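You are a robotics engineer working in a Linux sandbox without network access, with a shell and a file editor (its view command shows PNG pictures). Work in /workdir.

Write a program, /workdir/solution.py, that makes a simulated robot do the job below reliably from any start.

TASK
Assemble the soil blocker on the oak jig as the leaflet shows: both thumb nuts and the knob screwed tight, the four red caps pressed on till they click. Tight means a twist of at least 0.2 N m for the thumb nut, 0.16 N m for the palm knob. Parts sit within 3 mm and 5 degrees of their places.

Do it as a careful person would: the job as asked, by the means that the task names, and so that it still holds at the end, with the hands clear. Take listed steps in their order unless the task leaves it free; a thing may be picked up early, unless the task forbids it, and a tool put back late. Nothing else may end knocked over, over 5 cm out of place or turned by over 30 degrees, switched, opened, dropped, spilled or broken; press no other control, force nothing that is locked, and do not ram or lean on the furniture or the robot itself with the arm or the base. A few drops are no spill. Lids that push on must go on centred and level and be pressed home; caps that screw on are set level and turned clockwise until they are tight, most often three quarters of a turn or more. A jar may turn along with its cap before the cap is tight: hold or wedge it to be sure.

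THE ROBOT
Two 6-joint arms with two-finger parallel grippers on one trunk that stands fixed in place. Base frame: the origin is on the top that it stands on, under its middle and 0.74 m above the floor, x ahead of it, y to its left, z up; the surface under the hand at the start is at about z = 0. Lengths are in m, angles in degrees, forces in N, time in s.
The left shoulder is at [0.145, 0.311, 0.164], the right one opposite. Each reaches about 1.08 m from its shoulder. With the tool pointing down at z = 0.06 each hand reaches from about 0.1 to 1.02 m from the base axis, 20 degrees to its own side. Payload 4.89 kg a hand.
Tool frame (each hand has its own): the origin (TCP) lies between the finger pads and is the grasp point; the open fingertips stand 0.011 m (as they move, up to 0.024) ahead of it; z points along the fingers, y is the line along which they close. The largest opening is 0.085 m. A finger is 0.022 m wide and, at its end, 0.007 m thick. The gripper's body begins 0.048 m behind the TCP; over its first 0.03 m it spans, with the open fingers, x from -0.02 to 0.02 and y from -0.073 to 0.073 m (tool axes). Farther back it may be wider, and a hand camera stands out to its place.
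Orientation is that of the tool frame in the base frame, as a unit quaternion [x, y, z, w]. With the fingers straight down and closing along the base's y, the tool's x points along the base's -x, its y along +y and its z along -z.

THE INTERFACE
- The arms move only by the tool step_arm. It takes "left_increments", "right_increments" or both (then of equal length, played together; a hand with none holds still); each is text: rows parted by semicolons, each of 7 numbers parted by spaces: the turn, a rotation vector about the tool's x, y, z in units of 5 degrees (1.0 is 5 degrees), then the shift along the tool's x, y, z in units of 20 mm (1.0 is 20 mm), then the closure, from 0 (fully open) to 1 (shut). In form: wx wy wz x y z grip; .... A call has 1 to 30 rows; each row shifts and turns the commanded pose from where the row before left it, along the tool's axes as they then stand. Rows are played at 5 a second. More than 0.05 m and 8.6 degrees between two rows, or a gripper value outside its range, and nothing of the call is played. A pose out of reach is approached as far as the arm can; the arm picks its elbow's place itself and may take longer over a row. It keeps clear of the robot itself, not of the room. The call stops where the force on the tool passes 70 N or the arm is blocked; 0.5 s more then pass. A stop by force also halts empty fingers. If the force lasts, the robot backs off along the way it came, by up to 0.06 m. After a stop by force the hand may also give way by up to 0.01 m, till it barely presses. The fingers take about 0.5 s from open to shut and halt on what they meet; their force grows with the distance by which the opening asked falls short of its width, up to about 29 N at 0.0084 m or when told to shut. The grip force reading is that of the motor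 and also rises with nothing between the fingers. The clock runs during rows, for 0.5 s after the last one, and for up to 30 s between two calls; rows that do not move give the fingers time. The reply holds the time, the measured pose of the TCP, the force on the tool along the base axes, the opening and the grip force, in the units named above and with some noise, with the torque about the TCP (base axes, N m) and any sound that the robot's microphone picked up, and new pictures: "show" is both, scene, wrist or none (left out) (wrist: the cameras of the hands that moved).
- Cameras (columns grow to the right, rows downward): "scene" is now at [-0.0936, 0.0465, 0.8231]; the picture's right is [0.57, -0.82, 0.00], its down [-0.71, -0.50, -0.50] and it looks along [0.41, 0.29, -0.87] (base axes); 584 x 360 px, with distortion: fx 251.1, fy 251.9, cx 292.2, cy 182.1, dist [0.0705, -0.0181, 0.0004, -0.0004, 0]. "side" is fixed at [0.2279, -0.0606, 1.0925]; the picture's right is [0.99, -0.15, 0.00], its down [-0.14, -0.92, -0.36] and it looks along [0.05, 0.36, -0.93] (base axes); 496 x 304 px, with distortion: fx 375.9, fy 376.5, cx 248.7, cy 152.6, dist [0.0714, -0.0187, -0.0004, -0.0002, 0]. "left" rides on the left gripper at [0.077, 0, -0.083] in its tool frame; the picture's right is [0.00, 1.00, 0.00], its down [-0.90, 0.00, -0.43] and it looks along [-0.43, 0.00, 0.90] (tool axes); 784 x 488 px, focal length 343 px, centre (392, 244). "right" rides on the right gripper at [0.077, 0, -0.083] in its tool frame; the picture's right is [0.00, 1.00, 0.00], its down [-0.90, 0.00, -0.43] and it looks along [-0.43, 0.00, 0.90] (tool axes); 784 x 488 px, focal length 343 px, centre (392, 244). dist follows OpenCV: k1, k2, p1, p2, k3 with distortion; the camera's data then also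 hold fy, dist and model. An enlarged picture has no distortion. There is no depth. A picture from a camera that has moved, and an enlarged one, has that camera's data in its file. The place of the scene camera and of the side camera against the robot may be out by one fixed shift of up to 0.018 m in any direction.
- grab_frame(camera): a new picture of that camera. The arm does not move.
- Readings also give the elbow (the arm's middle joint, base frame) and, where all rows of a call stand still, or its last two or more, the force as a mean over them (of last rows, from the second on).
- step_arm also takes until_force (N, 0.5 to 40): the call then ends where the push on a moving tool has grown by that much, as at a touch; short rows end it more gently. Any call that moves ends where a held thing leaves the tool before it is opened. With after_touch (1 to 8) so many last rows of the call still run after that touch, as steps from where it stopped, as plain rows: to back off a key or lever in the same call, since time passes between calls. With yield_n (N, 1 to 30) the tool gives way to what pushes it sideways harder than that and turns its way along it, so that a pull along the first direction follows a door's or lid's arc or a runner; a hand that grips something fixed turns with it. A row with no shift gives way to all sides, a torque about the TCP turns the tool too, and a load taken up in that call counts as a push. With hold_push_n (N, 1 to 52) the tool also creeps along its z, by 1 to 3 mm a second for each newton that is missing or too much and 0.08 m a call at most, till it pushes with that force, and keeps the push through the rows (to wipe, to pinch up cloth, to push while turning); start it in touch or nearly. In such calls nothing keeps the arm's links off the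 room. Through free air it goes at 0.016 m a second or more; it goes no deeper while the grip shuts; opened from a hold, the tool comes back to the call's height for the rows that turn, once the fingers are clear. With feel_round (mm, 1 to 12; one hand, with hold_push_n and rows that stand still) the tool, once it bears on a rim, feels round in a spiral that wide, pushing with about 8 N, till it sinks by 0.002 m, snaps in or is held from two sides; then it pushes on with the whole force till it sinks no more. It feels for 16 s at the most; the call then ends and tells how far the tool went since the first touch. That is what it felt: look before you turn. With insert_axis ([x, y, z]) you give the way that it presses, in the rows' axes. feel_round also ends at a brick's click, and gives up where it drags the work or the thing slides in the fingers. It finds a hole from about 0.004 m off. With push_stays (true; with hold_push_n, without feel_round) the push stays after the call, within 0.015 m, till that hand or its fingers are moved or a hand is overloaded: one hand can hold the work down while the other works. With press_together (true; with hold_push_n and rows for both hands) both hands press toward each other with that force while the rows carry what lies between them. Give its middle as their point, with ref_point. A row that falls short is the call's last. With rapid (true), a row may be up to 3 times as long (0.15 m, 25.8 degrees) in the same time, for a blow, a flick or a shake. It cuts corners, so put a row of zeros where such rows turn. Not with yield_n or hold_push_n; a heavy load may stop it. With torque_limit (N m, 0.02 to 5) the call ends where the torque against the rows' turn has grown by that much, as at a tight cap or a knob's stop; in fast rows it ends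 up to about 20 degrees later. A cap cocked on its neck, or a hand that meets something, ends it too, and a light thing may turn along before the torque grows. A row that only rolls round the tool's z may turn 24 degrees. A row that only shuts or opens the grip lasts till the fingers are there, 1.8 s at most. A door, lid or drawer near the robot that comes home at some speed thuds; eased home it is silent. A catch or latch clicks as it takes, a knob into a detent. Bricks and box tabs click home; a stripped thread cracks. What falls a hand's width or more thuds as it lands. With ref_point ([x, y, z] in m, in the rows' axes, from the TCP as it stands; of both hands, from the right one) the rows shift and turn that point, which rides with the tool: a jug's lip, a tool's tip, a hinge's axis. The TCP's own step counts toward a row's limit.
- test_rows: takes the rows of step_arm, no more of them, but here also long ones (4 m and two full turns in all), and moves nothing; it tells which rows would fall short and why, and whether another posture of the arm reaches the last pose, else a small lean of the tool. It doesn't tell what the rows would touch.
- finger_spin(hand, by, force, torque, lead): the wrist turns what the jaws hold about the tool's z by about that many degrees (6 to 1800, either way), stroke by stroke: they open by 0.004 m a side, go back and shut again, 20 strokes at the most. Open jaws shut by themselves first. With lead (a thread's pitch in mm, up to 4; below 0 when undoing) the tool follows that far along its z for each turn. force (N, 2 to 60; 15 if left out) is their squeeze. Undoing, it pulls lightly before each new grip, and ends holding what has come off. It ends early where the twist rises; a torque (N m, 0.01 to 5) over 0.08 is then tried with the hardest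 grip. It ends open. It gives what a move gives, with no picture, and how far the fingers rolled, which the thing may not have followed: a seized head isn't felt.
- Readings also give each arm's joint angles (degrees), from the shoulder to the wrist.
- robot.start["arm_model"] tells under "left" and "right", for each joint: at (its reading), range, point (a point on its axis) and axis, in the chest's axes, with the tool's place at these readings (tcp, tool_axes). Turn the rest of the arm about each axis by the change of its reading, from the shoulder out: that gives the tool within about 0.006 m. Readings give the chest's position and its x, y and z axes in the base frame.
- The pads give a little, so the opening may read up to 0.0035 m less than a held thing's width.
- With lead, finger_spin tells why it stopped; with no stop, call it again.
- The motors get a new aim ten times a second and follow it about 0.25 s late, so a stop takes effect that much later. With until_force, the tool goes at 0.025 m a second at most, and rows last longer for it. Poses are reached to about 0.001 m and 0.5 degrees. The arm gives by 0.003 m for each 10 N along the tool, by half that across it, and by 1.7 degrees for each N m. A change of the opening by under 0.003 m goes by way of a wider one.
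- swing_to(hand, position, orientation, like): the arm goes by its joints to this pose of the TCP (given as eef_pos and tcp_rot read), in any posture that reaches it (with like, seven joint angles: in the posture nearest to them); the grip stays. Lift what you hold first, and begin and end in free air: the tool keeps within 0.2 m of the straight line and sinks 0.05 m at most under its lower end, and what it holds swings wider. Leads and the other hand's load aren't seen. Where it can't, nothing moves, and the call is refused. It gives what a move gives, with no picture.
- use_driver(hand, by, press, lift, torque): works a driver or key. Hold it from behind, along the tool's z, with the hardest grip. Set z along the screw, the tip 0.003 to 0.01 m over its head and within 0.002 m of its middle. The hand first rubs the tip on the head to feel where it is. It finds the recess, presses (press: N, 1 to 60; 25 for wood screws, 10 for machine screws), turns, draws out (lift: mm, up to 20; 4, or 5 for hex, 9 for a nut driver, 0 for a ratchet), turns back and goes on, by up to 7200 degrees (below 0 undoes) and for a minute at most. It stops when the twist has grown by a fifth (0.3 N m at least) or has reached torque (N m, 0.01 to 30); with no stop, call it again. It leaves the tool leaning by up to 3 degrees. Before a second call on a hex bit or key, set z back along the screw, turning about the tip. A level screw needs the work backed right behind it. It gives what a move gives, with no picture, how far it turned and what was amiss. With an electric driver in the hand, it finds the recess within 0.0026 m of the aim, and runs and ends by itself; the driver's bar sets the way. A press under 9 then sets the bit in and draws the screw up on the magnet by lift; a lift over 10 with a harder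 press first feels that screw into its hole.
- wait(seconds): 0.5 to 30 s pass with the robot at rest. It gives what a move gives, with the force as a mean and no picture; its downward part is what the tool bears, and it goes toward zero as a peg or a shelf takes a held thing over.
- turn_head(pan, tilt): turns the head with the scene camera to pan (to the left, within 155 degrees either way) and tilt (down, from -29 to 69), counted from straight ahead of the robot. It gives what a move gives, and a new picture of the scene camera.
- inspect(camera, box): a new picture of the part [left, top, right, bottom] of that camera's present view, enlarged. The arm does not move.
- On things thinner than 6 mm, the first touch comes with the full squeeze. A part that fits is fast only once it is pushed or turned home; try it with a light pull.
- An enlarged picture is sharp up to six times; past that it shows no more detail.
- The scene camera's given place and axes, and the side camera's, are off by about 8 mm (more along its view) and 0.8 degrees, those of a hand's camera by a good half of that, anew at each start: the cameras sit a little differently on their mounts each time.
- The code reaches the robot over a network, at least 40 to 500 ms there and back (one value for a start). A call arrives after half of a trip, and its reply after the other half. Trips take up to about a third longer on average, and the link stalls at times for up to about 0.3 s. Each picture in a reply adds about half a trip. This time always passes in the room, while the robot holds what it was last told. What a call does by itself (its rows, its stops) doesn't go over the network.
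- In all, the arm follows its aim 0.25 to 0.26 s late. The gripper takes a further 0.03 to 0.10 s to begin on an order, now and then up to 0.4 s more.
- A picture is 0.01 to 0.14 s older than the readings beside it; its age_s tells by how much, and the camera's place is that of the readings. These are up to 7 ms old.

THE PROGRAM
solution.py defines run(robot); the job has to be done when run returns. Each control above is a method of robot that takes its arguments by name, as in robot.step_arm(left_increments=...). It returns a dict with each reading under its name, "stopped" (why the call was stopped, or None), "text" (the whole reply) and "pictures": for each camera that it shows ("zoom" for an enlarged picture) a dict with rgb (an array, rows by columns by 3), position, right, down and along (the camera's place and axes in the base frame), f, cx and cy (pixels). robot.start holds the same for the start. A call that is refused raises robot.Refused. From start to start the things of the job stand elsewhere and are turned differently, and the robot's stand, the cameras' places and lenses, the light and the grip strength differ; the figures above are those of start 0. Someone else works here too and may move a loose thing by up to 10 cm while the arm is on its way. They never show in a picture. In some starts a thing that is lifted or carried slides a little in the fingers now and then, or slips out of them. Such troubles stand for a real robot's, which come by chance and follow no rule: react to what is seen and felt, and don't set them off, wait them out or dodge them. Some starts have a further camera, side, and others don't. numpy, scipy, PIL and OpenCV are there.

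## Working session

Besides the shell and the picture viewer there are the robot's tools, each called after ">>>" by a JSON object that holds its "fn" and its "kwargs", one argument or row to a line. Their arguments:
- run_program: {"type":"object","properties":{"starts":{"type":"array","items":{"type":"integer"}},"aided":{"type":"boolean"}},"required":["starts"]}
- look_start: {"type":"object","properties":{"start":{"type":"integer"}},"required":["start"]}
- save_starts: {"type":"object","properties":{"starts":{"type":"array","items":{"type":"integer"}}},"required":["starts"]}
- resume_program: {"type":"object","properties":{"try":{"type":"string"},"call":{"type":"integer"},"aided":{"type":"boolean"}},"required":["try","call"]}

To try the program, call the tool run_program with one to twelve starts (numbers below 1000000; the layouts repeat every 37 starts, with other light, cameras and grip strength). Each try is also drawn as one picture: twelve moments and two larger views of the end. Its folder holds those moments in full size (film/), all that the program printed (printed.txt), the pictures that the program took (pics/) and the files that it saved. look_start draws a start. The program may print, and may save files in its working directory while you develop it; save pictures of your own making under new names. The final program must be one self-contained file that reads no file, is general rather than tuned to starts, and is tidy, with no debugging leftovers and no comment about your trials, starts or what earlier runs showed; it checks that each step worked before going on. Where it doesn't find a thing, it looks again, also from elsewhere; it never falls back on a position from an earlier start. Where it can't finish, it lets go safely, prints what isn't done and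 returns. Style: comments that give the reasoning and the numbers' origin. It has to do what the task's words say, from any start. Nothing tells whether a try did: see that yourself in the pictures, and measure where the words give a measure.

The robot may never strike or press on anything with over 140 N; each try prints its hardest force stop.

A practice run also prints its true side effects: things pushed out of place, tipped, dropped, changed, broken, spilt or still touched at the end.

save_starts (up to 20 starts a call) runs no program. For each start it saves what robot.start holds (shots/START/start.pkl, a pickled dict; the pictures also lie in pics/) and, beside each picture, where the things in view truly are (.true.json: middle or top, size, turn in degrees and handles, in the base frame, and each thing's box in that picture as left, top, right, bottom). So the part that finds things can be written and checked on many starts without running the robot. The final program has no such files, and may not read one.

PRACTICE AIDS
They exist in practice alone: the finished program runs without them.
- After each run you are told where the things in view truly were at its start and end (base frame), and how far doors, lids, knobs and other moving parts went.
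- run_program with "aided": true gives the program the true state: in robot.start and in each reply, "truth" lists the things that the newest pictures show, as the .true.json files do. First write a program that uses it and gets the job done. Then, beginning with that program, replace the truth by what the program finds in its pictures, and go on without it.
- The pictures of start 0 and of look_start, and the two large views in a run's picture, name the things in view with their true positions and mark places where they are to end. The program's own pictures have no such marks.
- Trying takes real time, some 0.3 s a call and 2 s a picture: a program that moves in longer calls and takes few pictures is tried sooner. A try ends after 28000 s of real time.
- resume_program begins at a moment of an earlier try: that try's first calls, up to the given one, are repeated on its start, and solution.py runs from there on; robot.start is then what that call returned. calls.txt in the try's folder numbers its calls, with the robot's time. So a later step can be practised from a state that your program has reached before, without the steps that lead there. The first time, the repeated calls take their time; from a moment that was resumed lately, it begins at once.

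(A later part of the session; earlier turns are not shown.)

View /workdir/v/m1.png

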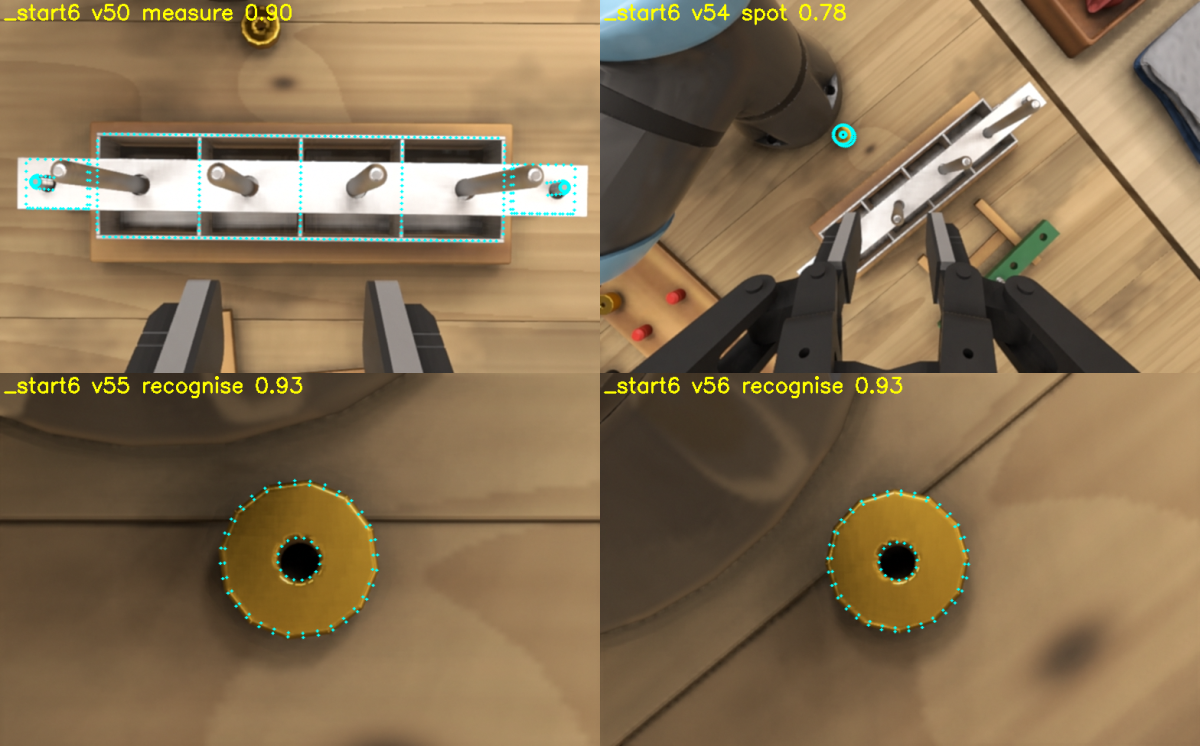

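```bash
cd /workdir && ls && wc -l src/*.py && cat mk.sh && cat src/0_head.py src/a_geometry.py src/b_shapes.py src/c_camera.py
```

```text
ba0.py
dev.py
dl.sh
e1.py
e10.py
e11.py
e12.py
e13.py
e14.py
e2.py
e20.py
e21.py
e22.py
e23.py
e24.py
e25.py
e3.py
e4.py
e5.py
e6.py
e7.py
e7b.py
e8.py
e9.py
ed.py
exp_common.py
fit1.py
h1.py
harness.py
lg.sh
lib0.py
lib1.py
mk.sh
mon.sh
montage.py
pics
res.py
resume_state.py
runs
shots
showD.py
solution.py
src
src_036plus
start0
t1.py
t10.py
t11.py
t12.py
t13.py
t14.py
t15.py
t2.py
t20.py
t21.py
t22.py
t23.py
t3.py
t30.py
t31.py
t32.py
t33.py
t34.py
t35.py
t36.py
t37.py
t4.py
t5.py
t6.py
t7.py
t8.py
t9.py
trace.py
v
x1.py
   13 src/0_head.py
   95 src/a_geometry.py
  217 src/b_shapes.py
  134 src/c_camera.py
   85 src/d_fit.py
  163 src/e_scan.py
  148 src/f_hand.py
  108 src/g_parts.py
  197 src/h_plan.py
  615 src/i_job.py
 1775 total
#!/bin/bash
cat /workdir/src/*.py "$@" > /workdir/solution.py
import functools
import itertools
from dataclasses import dataclass

import cv2
import numpy as np
from scipy import ndimage
from scipy.optimize import least_squares
from scipy.spatial import ConvexHull
from scipy.spatial.distance import cdist
from scipy.spatial.transform import Rotation as Rot


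# ---------------------------------------------------------------- geometry
UP = np.array([0.0, 0.0, 1.0])
ARM_BASE = np.array([0.06, 0.42, 0.164])  # where the left arm's first two axes meet


def spin(angle):
    """Rotation matrix of a turn about the vertical (radians)."""
    return Rot.from_rotvec(angle * UP).as_matrix()


def down(yaw, lean=0.0):
    """Tool axes with the fingers down (degrees).

    At yaw 0 the fingers close along the base's y and the camera is on the
    robot's side. A positive lean moves the wrist away from the camera's side.
    """
    return spin(np.radians(yaw)) @ Rot.from_euler("y", 180 + lean, degrees=True).as_matrix()


def angles(axes):
    """Yaw, roll and lean of the tool, in degrees, as down() counts them."""
    return np.degrees([np.arctan2(-axes[0, 1], axes[1, 1]), np.arcsin(np.clip(axes[2, 1], -1, 1)),
                       np.arctan2(axes[2, 0], -axes[2, 2])])


def turn_between(a, b):
    """Rotation vector, in the base's axes, that takes axes a to axes b."""
    return Rot.from_matrix(b @ a.T).as_rotvec()


def wrap(angle, period):
    """The angle of least size that equals this one, given a symmetry period."""
    return (angle + period / 2) % period - period / 2


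def unit(v):
    return v / np.maximum(np.linalg.norm(v, axis=-1, keepdims=True), 1e-12)


class Pose:
    """Place p and axes R of a tool or part. A part's z is its upright axis."""

    def __init__(self, p, R=None):
        self.p = np.array(p, float)
        self.R = np.eye(3) if R is None else np.array(R, float)

    def __matmul__(self, other):
        return Pose(self.p + self.R @ other.p, self.R @ other.R)

    def inv(self):
        return Pose(-self.R.T @ self.p, self.R.T)

    def at(self, *point):
        return self.p + self.R @ np.array(point, float)

    def carry(self, points):
        """Points of this frame, in the frame that the pose is given in."""
        return self.p + points @ self.R.T

    def shifted(self, by):
        return Pose(self.p + by, self.R)

    def at_height(self, z):
        return Pose([self.p[0], self.p[1], z], self.R)

    def turned(self, centre, turn):
        """The pose after the rotation matrix `turn` about a point."""
        return Pose(centre + turn @ (self.p - centre), turn @ self.R)

    @property
    def yaw(self):
        return np.arctan2(self.R[1, 0], self.R[0, 0])

    @property
    def tilt(self):
        return np.degrees(np.arccos(np.clip(self.R[2, 2], -1, 1)))


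def between(a, b, t):
    """A tool pose on the way from a to b. The yaw never goes round by the
    back, where the wrist has its stop."""
    mix = (1 - t) * angles(a.R) + t * angles(b.R)
    return Pose(a.p + t * (b.p - a.p),
                Rot.from_euler("ZXY", mix, degrees=True).as_matrix() @ down(0))


def line(start, goal, step, turn=7.0):
    """Tool poses along a straight move that starts and ends gently."""
    rows = max(np.linalg.norm(goal.p - start.p) / step,
               np.linalg.norm(angles(goal.R) - angles(start.R)) / turn)
    speed = np.ones(int(np.ceil(rows)) + 2 if rows > 1 else 1)
    speed[[0, -1]] *= 0.4
    return [between(start, goal, t) for t in np.cumsum(speed) / speed.sum()]


# ------------------------------------------------------------------ shapes
# Sizes in this section are in mm. They were measured on the parts in enlarged
# pictures and by touch. A part's origin is the middle of its foot, x its length.
MM = 0.001
PITCH = 51.25                                # of the posts, cells and rod holes
CELLS = PITCH * np.array([1.5, 0.5, -0.5, -1.5])
STUD = 120.0                                 # from the mould's middle to a stud
FULL_OPEN = 0.085
BORDER, HOLE, RIDGE = range(3)               # kinds of edge


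def block(length, width, low, high, x=0.0, y=0.0):
    """Corners of a box."""
    return np.array(list(itertools.product((x - length / 2, x + length / 2),
                                           (y - width / 2, y + width / 2), (low, high))))


def turned(*profile, x=0.0):
    """Corners of a round piece with this profile of (height, radius)."""
    angles = np.linspace(0, 2 * np.pi, 32, endpoint=False)
    return np.array([(x + r * np.cos(a), r * np.sin(a), z) for z, r in profile for a in angles])


def edge(a, b, face, other_face, outward, kind, spacing):
    """Samples along an edge: place, extent, its two faces, outward, kind."""
    count = max(1, round(np.linalg.norm(b - a) / spacing))
    places = a + (np.arange(count)[:, None] + 0.5) / count * (b - a)
    return np.c_[places, np.tile([*(b - a) / count, *face, *other_face, *outward, kind], (count, 1))]


def hole(corners, face=UP):
    """The rim of a hole in a flat face."""
    corners = corners * MM
    return np.vstack([edge(a, b, face, face, unit(corners.mean(0) - (a + b) / 2), HOLE, 0.003)
                      for a, b in zip(corners, np.roll(corners, 1, 0))])


def bore(radius, z, x=0.0, face=UP):
    return hole(turned((z, radius), x=x)[::2], face)


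def ridge(a, b):
    """The bright top of a thin wall."""
    a, b = np.array(a) * MM, np.array(b) * MM
    return edge(a, b, UP, UP, unit(np.cross(b - a, UP)), RIDGE, 0.003)


class Solid:
    """A convex piece."""

    def __init__(self, corners):
        self.hull = ConvexHull(corners * MM)
        self.planes = np.unique(self.hull.equations.round(6), axis=0)

    def edges(self, spacing):
        hull, found = self.hull, []
        for i, (facet, neighbours) in enumerate(zip(hull.simplices, hull.neighbors)):
            for k, j in enumerate(neighbours):
                n, m = hull.equations[[i, j], :3]
                if i < j and n @ m < 0.9999:
                    found.append(edge(*hull.points[np.delete(facet, k)], n, m, unit(n + m),
                                      BORDER, spacing))
        return np.vstack(found)

    def skin(self, spacing):
        """Points all over the surface."""
        found = []
        for corners in self.hull.points[self.hull.simplices]:
            n = int(np.linalg.norm(corners - np.roll(corners, 1, 0), axis=1).max() / spacing) + 1
            shares = [(i, j, n - i - j) for i in range(n + 1) for j in range(n + 1 - i)]
            found.append(np.array(shares) / n @ corners)
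        found = np.vstack(found)
        return found[np.unique(np.round(found / spacing * 1.5), axis=0, return_index=True)[1]]

    def gap(self, points):
        """About how far the points are outside; below zero inside."""
        return (points @ self.planes[:, :3].T + self.planes[:, 3]).max(-1)

    def cut(self, points, ways, margin=0.0):
        """Where the lines from the points along `ways` enter and leave the piece."""
        here = points @ self.planes[:, :3].T + self.planes[:, 3] - margin
        rise = ways @ self.planes[:, :3].T
        crossing = -here / np.where(abs(rise) < 1e-12, 1e-12, rise)
        return (np.where(rise < -1e-12, crossing, -np.inf).max(-1),
                np.where(rise < -1e-12, np.inf, crossing).min(-1))

    def hides(self, points, eye):
        """Whether the piece lies between the eye and each point."""
        enters, leaves = self.cut(points, eye - points)
        return np.maximum(enters, 0) < np.minimum(leaves, 1)


class Shape:
    """What a part looks like: convex pieces, and marks on their faces.

    Seen from above it shows best at the height `level`, and looks the same
    after a turn by `period` degrees (0 for any). `tint` weighs the log colour
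    so that the part is higher than anything round it; a part that has one is
    fitted by its outline in that signal alone. `bulk` are pieces that take up
    room but show no dependable edge.
    """

    def __init__(self, name, level, period, pieces, marks=(), bulk=(), tint=None, spacing=3.0):
        self.name, self.level, self.period = name, level * MM, period
        self.tint = None if tint is None else np.array(tint, np.float32)
        self.solids = [Solid(corners) for corners in (*pieces, *bulk)]
        self.samples = np.vstack([s.edges(spacing * MM) for s in self.solids[:len(pieces)]]
                                 + list(marks))
        self.corners = np.vstack([s.hull.points for s in self.solids])
        self.middle = (self.corners.min(0) + self.corners.max(0)) / 2
        self.size = np.ptp(self.corners, axis=0).max()
        self.skin = np.vstack([s.skin(np.clip(self.size / 30, 0.003, 0.02)) for s in self.solids])

    def edges_from(self, eye):
        """Places, extents, outward directions and kinds of the edges in sight."""
        place, _, n, m, _, kind = np.split(self.samples, [3, 6, 9, 12, 15], axis=1)
        first, second = (((eye - place) * face).sum(1) > 0 for face in (n, m))
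        crease = ((n * m).sum(1) < 0.6) & (self.tint is None)  # over 53 degrees
        seen = self.samples[(first != second) | first & second & (crease | (kind[:, 0] != BORDER))]
        lifted = seen[:, :3] + 0.0002 * (seen[:, 6:9] + seen[:, 9:12])
        seen = seen[~np.any([s.hides(lifted, eye) for s in self.solids], axis=0)]
        return seen[:, :3], seen[:, 3:6], seen[:, 12:15], seen[:, 15]


RED, DARK = (1, -1, 0), (-0.6, -0.3, 0.2)
ROD_TIP = ((138, 3.95), (141.3, 2))
JIG = Shape("jig", 66, 180, [block(272, 90, 0, 20)]
            + [np.r_[block(47.5, 47.5, 20, 61, x), block(40, 40, 61, 66, x)] for x in CELLS],
            [hole(block(15, 15, 66, 66, x)[[0, 2, 6, 4]]) for x in CELLS], spacing=8)
MOULD = Shape("mould", 75, 180, [block(30, 24, 82, 85, x) for x in (-119, 119)]
              + [turned((85, 3), (103, 3), (105, 2), x=x) for x in (-STUD, STUD)],
              [ridge((-101, y, 75), (101, y, 75)) for y in (-26.05, 26.05)]
              + [ridge((x, -24, 75), (x, 24, 75)) for x in (-102.9, -PITCH, 0, PITCH, 102.9)],
              bulk=[block(208, 54, 0, 75)], spacing=4)
EJECTOR = Shape("ejector", 12, 90, [block(46.5, 46.5, 10, 12), turned((12, 3.95), *ROD_TIP)],
                bulk=[block(12, 12, 0, 10)])
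ROD = Shape("rod", 141, 0, [turned((132, 3.95), *ROD_TIP)], [bore(2, 141.3)], spacing=2)
GUIDE_BAR = Shape("guide bar", 10, 180, [block(268, 24, 0, 10)],
                  [bore(r, z, x, face) for z, face in ((10, UP), (0, -UP))
                   for x, r in [(x, 5) for x in CELLS] + [(-STUD, 3.8), (STUD, 3.8)]], spacing=5)
PRESS_BAR = Shape("press bar", 10, 180, [block(190, 24, 0, 10), turned((10, 3.9), (22, 3.9))],
                  [bore(5, z, x, face) for z, face in ((10, UP), (0, -UP)) for x in CELLS], spacing=8)
NUT = Shape("thumb nut", 14, 0, [turned((0, 12.15), (0.6, 12.75), (13.4, 12.75), (14, 12.15))],
            [bore(r, z, face=face) for z, face in ((14, UP), (0, -UP)) for r in (3.5, 12.15)])
SPRING = Shape("spring", 65, 0, [turned((0.5, 6.85), (65.5, 6.85))], tint=DARK)
CAP = Shape("cap", 12, 0, [turned((0, 7.9), (12.4, 7.9), (15, 5))], tint=RED, spacing=2)
KNOB = Shape("knob", 42, 0, [turned((0, 11.5), (23.5, 11.5)), turned((23.5, 11.5), (29.6, 18)),
                             turned((29.6, 20.75), (42.3, 20.75), (45, 14), (46, 5))], tint=DARK)
# The wooden stands: of the small parts, from the caps' middle; of the ejectors; of the bars.
TRAY = Shape("tray", 8, 360, [block(279, 119, 0, 8, x=28.5)]
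             + [block(7, 7, 8, 38, x, y) for x in (85.5, 142.5) for y in (-32, 32)])
RACK = Shape("rack", 16, 90, [block(150, 150, 0, 16)])
TRESTLE = Shape("trestle", 14, 180, [block(100, 12, 0, 8)] + [block(12, 110, 0, 14, x) for x in (-51, 51)])

SEEN = 0.55  # a true fit mostly has a quality of 0.7 and more, a chance one under 0.4
FAINT = 0.3  # bright steel that mirrors the wood round it shows less


class Thing:
    """A shape at a pose."""

    def __init__(self, shape, pose):
        self.shape, self.pose = shape, pose
        self.sure = SEEN  # the quality of fit that shows it to be there

    @property
    def middle(self):
        return self.pose.at(*self.shape.middle)

    @property
    def corners(self):
        return self.pose.carry(self.shape.corners)

    @property
    def skin(self):
        return self.pose.carry(self.shape.skin)

    def gap(self, points):
        local = self.pose.inv().carry(points)
        return np.min([piece.gap(local) for piece in self.shape.solids], axis=0)

    def hides(self, points, eye):
        local = self.pose.inv()
        return np.any([piece.hides(local.carry(points), local.carry(eye))
                       for piece in self.shape.solids], axis=0)


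# The leaflet's easel leans on the wall at the back right of the work.
EASEL = Thing(Shape("easel", 0, 0, [np.r_[block(190, 430, 0, 0), block(90, 430, 290, 290, x=50)]], spacing=50),
              Pose([0.645, -0.043, 0]))


def fingertip(opening):
    """How far the tips stand ahead of the TCP (m): 12 mm open, 25 mm shut, on an arc."""
    return np.sqrt(0.0575 ** 2 - (opening / 2 - 0.0057) ** 2) - 0.032


@functools.lru_cache(maxsize=None)
def fingers(opening):
    """Pads, finger backs and links in the tool frame, as pictures of the hand show them."""
    tip, pad = fingertip(opening) / MM, opening / 2 / MM
    side = [block(22, 8, tip - 39, tip, y=pad + 4.3),
            np.r_[block(16, 6, tip - 8, tip - 8, y=pad + 11),
                  block(28, 10, tip - 50, tip - 38, y=pad + 10)],
            np.r_[block(30, 30, tip - 50, tip - 42, y=pad + 17),
                  block(38, 58 + pad / 7, -74 - pad / 2, -63, y=37 + pad / 14)]]
    return [Solid(corners * [1, sign, 1]) for corners in side for sign in (1, -1)]


# The palm, the barrel, the box on its side, and the camera with its bracket.
HAND_BODY = [Solid(corners) for corners in (
    np.r_[block(24, 50, -50, -48), block(24, 84, -104, -80)], turned((-200, 38), (-104, 38)),
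    block(24, 34, -120, -84, x=-42),
    np.array([(x, y, z) for x, z in ((38, -125), (38, -117), (64, -95), (89, -84), (99, -105), (76, -116))
              for y in (-17, 17)]))]


# ------------------------------------------------------------------ camera
# The hand camera in the tool frame, from the robot's data sheet.
CAMERA = Pose([0.0769, 0.0, -0.0827],
              np.array([[0, 1, 0], [-0.9025, 0, -0.4307], [-0.4307, 0, 0.9025]]).T)
PICTURE, FOCAL_LENGTH = np.array([784.0, 488.0]), 343.0


def mount_pose(mount):
    return Pose(mount[3:], Rot.from_rotvec(mount[:3]).as_matrix())


class View:
    """A hand-camera picture, with the mount's error taken out of its pose."""

    def __init__(self, picture, opening, mount):
        u, _, vt = np.linalg.svd(np.array([picture[k] for k in ("right", "down", "along")]).T)
        self.given = Pose(picture["position"], u @ vt)
        self.tool = self.given @ CAMERA.inv()
        self.fingers = fingers(round(opening, 3))
        self.set_mount(mount)
        self.f = picture["f"]
        self.c = np.array([picture["cx"], picture["cy"]]) - 0.5  # to array indices
        self.rgb = np.ascontiguousarray(picture["rgb"])
        # Log brightness makes an edge's strength independent of the lighting;
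        # the offset keeps the grain in dark places from counting as edges.
        self.levels = [np.log(self.rgb.astype(np.float32) + 12)]
        for _ in range(4):
            self.levels.append(cv2.pyrDown(self.levels[-1]))

    def set_mount(self, mount):
        pose = self.given @ mount_pose(mount)
        self.p, self.R = pose.p, pose.R

    def depth(self, points):
        return (points - self.p) @ self.R[:, 2]

    def project(self, points):
        d = (points - self.p) @ self.R
        return self.c + self.f * d[..., :2] / np.maximum(d[..., 2:], 1e-4)

    def ray(self, pixels):
        n = (pixels - self.c) / self.f
        return unit(np.concatenate([n, np.ones_like(n[..., :1])], -1) @ self.R.T)

    def inside(self, pixels, margin=4):
        rows, columns = self.rgb.shape[:2]
        u, v = pixels[..., 0], pixels[..., 1]
        return (u > margin) & (u < columns - 1 - margin) & (v > margin) & (v < rows - 1 - margin)

    def shows(self, points):
        """Which points are in the picture and not behind a finger."""
        local = self.tool.inv()
        seen = self.inside(self.project(points))
        for piece in self.fingers:
            seen &= ~piece.hides(local.carry(points), local.carry(self.p))
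        return seen

    def covered(self, things=()):
        """A mask of the pixels that show the fingers or one of the things."""
        mask = np.zeros(self.rgb.shape[:2], np.uint8)
        for pose, solids in [(self.tool, self.fingers)] + [(t.pose, t.shape.solids) for t in things]:
            for piece in solids:
                corners = pose.carry(piece.hull.points)
                depth = self.depth(corners)[:, None] - 0.01
                ahead = depth[:, 0] > 0
                if ahead.any():  # what is behind the lens is cut off
                    share = depth[ahead, None] / (depth[ahead, None] - depth[~ahead])
                    cuts = corners[ahead, None] + share * (corners[~ahead] - corners[ahead, None])
                    outline = self.project(np.vstack([corners[ahead], *cuts])).astype(np.int32)
                    cv2.fillConvexPoly(mask, cv2.convexHull(outline), 1)
        return mask

    def on_fingers(self, pixels):
        """Which of a 2-D array of pixels show the fingers."""
        q = np.clip(pixels, -10, 5000).astype(np.float32)
        return cv2.remap(self.covered(), q[..., 0], q[..., 1], cv2.INTER_NEAREST) > 0

    def sample(self, pixels, level=0):
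        """Log colour at a 2-D array of pixels; each level is twice as blurred."""
        q = np.clip(pixels / 2 ** level, -10, 5000).astype(np.float32)
        return cv2.remap(self.levels[level], q[..., 0], q[..., 1], cv2.INTER_LINEAR,
                         borderMode=cv2.BORDER_REPLICATE)


def calibrate_mount(views):
    """Find how the camera sits on the hand: (turn, shift) in its own axes.

    Rays to one speck of wood grain from two poses meet only if the mount is
    right, so their miss is minimised over all matched specks. Returns the
    mount and the places of the specks that agree with it.
    """
    sift = cv2.SIFT_create(nfeatures=2500, contrastThreshold=0.01, enable_precise_upscale=True)
    specks = []
    for view in views:
        grey = cv2.cvtColor(view.rgb, cv2.COLOR_RGB2GRAY)
        mask = np.full(grey.shape, 255, np.uint8)
        mask[295:, :300] = mask[295:, 485:] = 0  # the open fingers
        keys, marks = sift.detectAndCompute(grey, mask)
        pixels = np.array([k.pt for k in keys])
        specks.append((unit(np.c_[(pixels - view.c) / view.f, np.ones(len(keys))]), marks))
    pairs = []
    for i, j in itertools.combinations(range(len(views)), 2):
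        for a, b in cv2.BFMatcher().knnMatch(specks[i][1], specks[j][1], k=2):
            if a.distance < 0.75 * b.distance:
                pairs.append([i, j, *specks[i][0][a.queryIdx], *specks[j][0][a.trainIdx]])
    pairs = np.array(pairs)
    axes = np.array([v.given.R for v in views])
    places = np.array([v.given.p for v in views])

    def rays(mount, which, local):
        k = which.astype(int)
        turned = local @ Rot.from_rotvec(mount[:3]).as_matrix().T
        return places[k] + axes[k] @ mount[3:], np.einsum("nij,nj->ni", axes[k], turned)

    def meet(mount):
        p, a = rays(mount, pairs[:, 0], pairs[:, 2:5])
        q, b = rays(mount, pairs[:, 1], pairs[:, 5:8])
        n = np.cross(a, b)
        sine = np.maximum(np.linalg.norm(n, axis=1), 1e-6)
        s, t = ((np.cross(q - p, d) * n).sum(1) / sine ** 2 for d in (b, a))
        miss = ((q - p) * n).sum(1) / sine / np.hypot(s, t) * views[0].f
        return miss, p + s[:, None] * a, sine

    # An uncorrected mount misses by under 15 px; the work lies near the bench.
    mount = np.zeros(6)
    miss, points, sine = meet(mount)
    pairs = pairs[(abs(miss) < 15) & (sine > 0.1) & (abs(points[:, 2] - 0.1) < 0.18)]
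    for scale in (4.0, 1.5, 0.4):
        mount = least_squares(lambda m: meet(m)[0], mount, loss="cauchy", f_scale=scale,
                              x_scale=1e-3).x
    miss, points, _ = meet(mount)
    return mount, points[abs(miss) < 0.7]
```

```bash
cd /workdir && cat src/d_fit.py src/e_scan.py
```

```text
# ----------------------------------------------------------------- fitting
def match_edges(shape, pose, view, reach, among):
    """Look across each of the shape's edges, up to `reach` (m), for it in the picture.

    Returns the edge points, the normals of the planes of sight through what
    was found, how clear each find is (0 for none), the size of a pixel there
    and how long a piece of edge each point stands for, as it is seen.
    """
    points, along, outward, kind = shape.edges_from(pose.inv().carry(view.p))
    points, along, outward = pose.carry(points), along @ pose.R.T, outward @ pose.R.T
    seen = view.shows(points)
    for thing in among:
        seen[seen] = ~thing.hides(points[seen], view.p)
    points, along, outward, kind = points[seen], along[seen], outward[seen], kind[seen]
    if not len(points):
        return points, points, kind, kind, kind
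    pixel = view.depth(points) / view.f
    spots = view.project(points)
    tangent = view.project(points + along / 2) - view.project(points - along / 2)
    length, tangent = np.linalg.norm(tangent, axis=1) * pixel, unit(tangent)
    normal = tangent[:, ::-1] * [-1, 1]
    normal *= np.sign(((view.project(points + 1e-4 * outward) - spots) * normal).sum(1))[:, None]
    # A wide search uses a blurred picture, where fine texture is gone.
    span = max(reach / np.median(pixel), 2.0)
    level = int(np.clip(np.log2(span / 3), 0, 4))
    step = 2 ** level / 2
    offsets = step * np.arange(-int(span / step) - 6, int(span / step) + 7)
    line = spots[:, None] + offsets[:, None] * normal[:, None]
    profile = sum(view.sample(line + k * step * tangent[:, None], level) for k in (-3, 0, 3)) / 3
    # Scaled so that a sharp step reads as its height in log colour.
    slope = ndimage.gaussian_filter1d(profile, 2, axis=1, order=1) * 6
    contrast = np.sqrt((slope ** 2).mean(2)) if shape.tint is None else -slope @ shape.tint
    width = max(2.0, 0.0006 / np.median(pixel) / step)  # a wall's top is 1.3 mm wide
    contrast[kind == RIDGE] = -3 * width ** 2 * ndimage.gaussian_filter1d(
        profile[kind == RIDGE].mean(2), width, axis=1, order=2)
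    peak = np.zeros(contrast.shape, bool)
    peak[:, 1:-1] = (contrast[:, 1:-1] >= contrast[:, :-2]) & (contrast[:, 1:-1] > contrast[:, 2:])
    appeal = np.sqrt(contrast.clip(0)) * peak * (abs(offsets) <= span) * np.exp(-(offsets / span) ** 2)
    rows, best = np.arange(len(points)), appeal.argmax(1).clip(1, len(offsets) - 2)
    a, b, c = (contrast[rows, best + k] for k in (-1, 0, 1))
    shift = offsets[best] + step * ((a - c) / np.minimum(2 * (a - 2 * b + c), -1e-9)).clip(-1, 1)
    found = spots + shift[:, None] * normal
    planes = unit(np.cross(view.ray(found), view.ray(found + tangent)))
    # Wood grain reaches a contrast of about 0.05, a part's edge 0.2 and more.
    clear = np.clip((b - 0.04) / 0.12, 0, 1) * (appeal[rows, best] > 0)
    return points, planes, clear, pixel, length


def fit(shape, pose, views, slack, reach=0.004, frame=None, among=()):
    """Move the shape until its edges lie on those in the pictures.

    `slack` is how far off the pose may be along and about the axes of `frame`
    (mm, degrees; by default upright at the shape's middle). The things `among`
    may hide some of it. Returns the pose and its quality: the share of the
    edges in sight that the pictures confirm, or nan if it is out of sight.
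    """
    middle = pose.at(*shape.middle)
    frame = frame or Pose(middle)
    among = [thing for thing in among if thing.gap(middle[None])[0] < shape.size / 2 + 0.06]
    freedom = np.kron(np.eye(2), frame.R) * np.r_[np.array(slack[:3]) * MM, np.radians(slack[3:])]
    start, amount = pose, np.zeros(6)
    reaches = [reach] * 2 + [r for r in (0.004, 0.002, 0.001, 0.001, 0.0006) if r <= reach]
    for reach in reaches:
        matches = [match_edges(shape, pose, view, reach, among) for view in views]
        eyes = np.vstack([np.tile(view.p, (len(m[0]), 1)) for view, m in zip(views, matches)])
        points, planes, clear, pixel, length = (np.concatenate(column) for column in zip(*matches))
        if len(points) < 12:
            return start, np.nan
        points = pose.inv().carry(points)
        noise = np.maximum(0.4 * pixel, max(0.0002, reach / 4))
        for _ in range(4):
            placed = pose.carry(points)
            miss = ((placed - eyes) * planes).sum(1)
            pivot = frame.p + freedom[:3] @ amount
            slope = np.c_[planes, np.cross(placed - pivot, planes)] @ freedom
            # Neighbouring samples err alike, so all together count as 30.
            weight = clear / (noise ** 2 + miss ** 2) * 30 * length / length.sum()
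            amount -= np.linalg.solve(slope.T * weight @ slope + np.eye(6),
                                      slope.T @ (weight * miss) + amount)
            shift, turn = np.split(freedom @ amount, 2)
            pose = start.turned(frame.p, Rot.from_rotvec(turn).as_matrix()).shifted(shift)
    miss = ((pose.carry(points) - eyes) * planes).sum(1)
    return pose, np.average(clear * (abs(miss) < np.maximum(pixel, 0.0004)), weights=length)


# --------------------------------------------------------------- searching
BENCH = np.array([(0.03, 0.72), (-0.15, 0.72)])  # the part of it that is searched: x, y
VOXEL = 0.003
SPACE = (*(np.ptp(BENCH, axis=1) / VOXEL).astype(int), 70)  # voxels, up to the rods' tips
# Weights of the log colour that pass 1 where it is too grey, too dark, too red
# or too yellow for wood. Shadows and grain stay under half of that.
NOT_WOOD = np.array([(-4.5, 0, 4.5), (-1, -0.5, 0.33), (2, -2, 0), (-1.7, 5, -3.3)], np.float32)
MARGIN = np.ones((9, 9))  # pixels round a known thing that may still be part of it


def directions(vectors, shape):
    """Edge directions as complex numbers. Without a tint it is not known which
    side is brighter, so the angle is doubled to make opposite ones agree."""
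    z = vectors[..., 0] + 1j * vectors[..., 1]
    return z if shape.tint is not None else z * z / np.maximum(abs(z), 1e-9)


def edge_map(shape, views, area, height, cell):
    """Edges in a level plane over `area`, averaged over the views.

    Edges that really are at this height fall together; others smear out.
    """
    x, y = np.meshgrid(*(np.arange(low, high, cell, dtype=np.float32) for low, high in area),
                       indexing="ij")
    points = np.dstack([x, y, np.full_like(x, height)])
    total, count = np.zeros(x.shape, np.complex64), np.zeros(x.shape, np.float32)
    for view in views:
        pixels = view.project(points)
        seen = view.inside(pixels) & ~view.on_fingers(pixels)
        if not seen.any():
            continue
        blur = np.log2(cell * view.f / np.median(view.depth(points[seen])))
        colour = cv2.GaussianBlur(view.sample(pixels, int(np.clip(blur, 0, 4))), (0, 0), 0.7)
        signal = colour if shape.tint is None else -(colour @ shape.tint)[..., None]
        edges = 2.5 * directions(np.stack(np.gradient(signal, axis=(0, 1)), -1), shape).mean(-1)
        total += seen * edges * abs(edges) / (abs(edges) ** 2 + 0.12 ** 2)  # levels off at 1
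        count += seen
    return points, total / np.maximum(count, 2)


def scan(shape, lie, views, area, keep):
    """The `keep` likeliest poses in `area`, for a part that lies like the pose
    `lie` but for a shift along the bench and a turn about the vertical."""
    upright = lie.tilt < 1
    middle = lie.at(*shape.middle)
    height = lie.p[2] + shape.level if upright else middle[2]
    cell = np.clip(shape.size / 130, 0.001, 0.002)
    border = shape.size / 2 + 0.01
    points, edges = edge_map(shape, views, [(a - border, b + border) for a, b in area], height, cell)
    places, _, outward, _ = shape.edges_from(lie.inv().carry(middle + UP))
    places, outward = lie.carry(places) - middle * [1, 1, 0], outward @ lie.R.T
    near = abs(places[:, 2] - height) < (0.004 if upright else 0.015)
    places, outward = places[near], unit(outward[near, :2])
    half = int(np.linalg.norm(places[:, :2], axis=1).max() / cell) + 2
    period = np.radians(shape.period if upright else 360)
    channels = [cv2.GaussianBlur(part.astype(np.float32), (0, 0), 0.8) for part in (edges.real, edges.imag)]
    best, best_yaw = np.full(edges.shape, -1.0), np.zeros(edges.shape)
    # Steps of the turn that move the part's far end by a cell and a half.
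    for yaw in np.arange(0, max(period, 1e-6), 1.5 / half):
        turn = spin(yaw)[:2, :2]
        stencil = np.zeros((2 * half + 1, 2 * half + 1), np.complex64)
        cells = np.round(places[:, :2] @ turn.T / cell).astype(int) + half
        np.add.at(stencil, tuple(cells.T), directions(outward @ turn.T, shape) / len(cells))
        score = sum(cv2.filter2D(channel, -1, part.copy(), borderType=cv2.BORDER_CONSTANT)
                    for channel, part in zip(channels, (stencil.real, stencil.imag)))
        best_yaw[score > best] = yaw
        best = np.maximum(best, score)
    inner = int(border / cell)
    best[:inner] = best[-inner:] = best[:, :inner] = best[:, -inner:] = -1
    peaks = np.argwhere((best == cv2.dilate(best, np.ones((13, 13)))) & (best > 0.08))
    peaks = sorted(map(tuple, peaks), key=lambda k: -best[k])[:keep]
    centred = lie.shifted(-middle * [1, 1, 0])
    return [(best[k], Pose(points[k] * [1, 1, 0], spin(best_yaw[k])) @ centred) for k in peaks]


class Backdrop:
    """The bench as it was first seen, against which a fallen part stands out by its colour."""

    def __init__(self, views, things, height):
        self.height = height
        self.wood = np.median(np.vstack([view.levels[0][view.covered(things) == 0][::20] for view in views])
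                              @ NOT_WOOD.T, axis=0)
        seen, odd = np.zeros((2, *SPACE[:2]), np.uint8)
        for view in views:
            seen |= self.layer(1 - view.covered(), view, 0)
            odd |= self.layer(self.not_wood(view) & (1 - cv2.dilate(view.covered(things), MARGIN)), view, 0)
        odd = cv2.dilate(cv2.morphologyEx(odd, cv2.MORPH_OPEN, np.ones((3, 3))), np.ones((3, 3)))
        row, column = ((ARM_BASE[:2] - BENCH[:, 0]) / VOXEL).astype(int)
        cv2.circle(odd, (int(column), int(row)), int(0.09 / VOXEL), 1, -1)  # the arm's foot mirrors the wood
        self.plain = seen & (1 - odd)

    def plain_under(self, points):
        cells = np.round((points[:, :2] - BENCH[:, 0]) / VOXEL).astype(int)
        return ((cells >= 0) & (cells < SPACE[:2])).all() and self.plain[tuple(cells.T)].all()

    def not_wood(self, view):
        signals = cv2.GaussianBlur(view.levels[0], (0, 0), 0.8) @ NOT_WOOD.T - self.wood
        return cv2.dilate((signals.max(-1) > 1).astype(np.uint8), np.ones((3, 3)))

    def to_picture(self, view, level):
        """The homography from a layer of voxels to the view's pixels."""
        lens = np.array([[view.f, 0, view.c[0]], [0, view.f, view.c[1]], [0, 0, 1]])
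        corner = [*BENCH[:, 0], self.height + level * VOXEL] - view.p
        return lens @ view.R.T @ np.c_[[0, VOXEL, 0], [VOXEL, 0, 0], corner]

    def layer(self, mask, view, level):
        return cv2.warpPerspective(mask, self.to_picture(view, level), SPACE[1::-1],
                                   flags=cv2.INTER_NEAREST | cv2.WARP_INVERSE_MAP)

    def evidence(self, view, things):
        """Where the view ought to show plain wood, 1 if it does and 2 if not; elsewhere 0."""
        free = cv2.warpPerspective(self.plain, self.to_picture(view, 0), view.rgb.shape[1::-1])
        return (free & (1 - cv2.dilate(view.covered(things), MARGIN))) * (1 + self.not_wood(view))

    def lumps(self, views, things):
        """The points of each lump of voxels where the views agree on something unknown."""
        hits, misses = np.zeros((2, *SPACE), np.uint8)
        for view in views:
            evidence = self.evidence(view, things)
            for k in range(SPACE[2]):
                layer = self.layer(evidence, view, k + 0.5)
                hits[..., k] += layer == 2
                misses[..., k] += layer == 1
        filled = (hits >= 2) & (hits >= 4 * misses)
        labels, count = ndimage.label(ndimage.binary_dilation(filled, iterations=2))
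        points = [*BENCH[:, 0], self.height + VOXEL / 2] + VOXEL * np.argwhere(filled)
        found = [points[labels[filled] == k + 1] for k in range(count)]
        # A cap fills about 100 voxels. What floats in the air is a link of the arm.
        return [lump for lump in found if len(lump) >= 30
                and (lump[:, 2].min() < self.height + 0.03 or any(t.gap(lump).min() < 0.015 for t in things))]

    def fill(self, lump, shape, lies, views, things):
        """For each of the lies, the pose near it in which the shape's outline best
        stays within the lump's in all views. Random poses are bred for that."""
        maps = []
        for view in views:
            evidence = self.evidence(view, things)
            outside = cv2.distanceTransform((evidence < 2).astype(np.uint8), cv2.DIST_L2, 3)
            outside *= view.depth(lump.mean(0)) / view.f / MM
            maps.append(np.where(evidence == 0, outside.clip(0, 4), outside.clip(0, 8)).astype(np.float32))
        random, count, found = np.random.default_rng(0), 1500, []
        skin = random.choice(shape.skin, 80) - shape.middle
        for lie in lies:
            turns = Rot.from_rotvec(np.outer(random.uniform(0, 2 * np.pi, count), UP)) * Rot.from_matrix(lie.R)
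            middles = random.choice(lump, count) - turns.apply(random.choice(skin, count))
            for spread in np.geomspace(0.012, 0.0005, 20):
                points = middles[:, None] + skin @ turns.as_matrix().transpose(0, 2, 1)
                clearance = points[..., 2].min(1) - self.height
                rise = np.outer(np.maximum(-clearance, 0), UP)
                points, middles = points + rise[:, None], middles + rise
                cost = 20 * clearance.clip(0)  # things tend to lie low
                for view, costs in zip(views, maps):
                    q = view.project(points).clip(-10, 5000).astype(np.float32)
                    cost += cv2.remap(costs, q[..., 0], q[..., 1], cv2.INTER_NEAREST,
                                      borderValue=4).mean(1) / len(views)
                best = np.repeat(np.argsort(cost)[:count // 10], 10)
                pose = Pose(middles[best[0]], turns[best[0]].as_matrix()) @ Pose(-shape.middle)
                shift, turn = spread * random.normal(size=(2, count, 3)) * random.uniform(size=(count, 1))
                middles, turns = middles[best] + shift, Rot.from_rotvec(3 * turn / shape.size) * turns[best]
            found.append(pose)
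        return found
```

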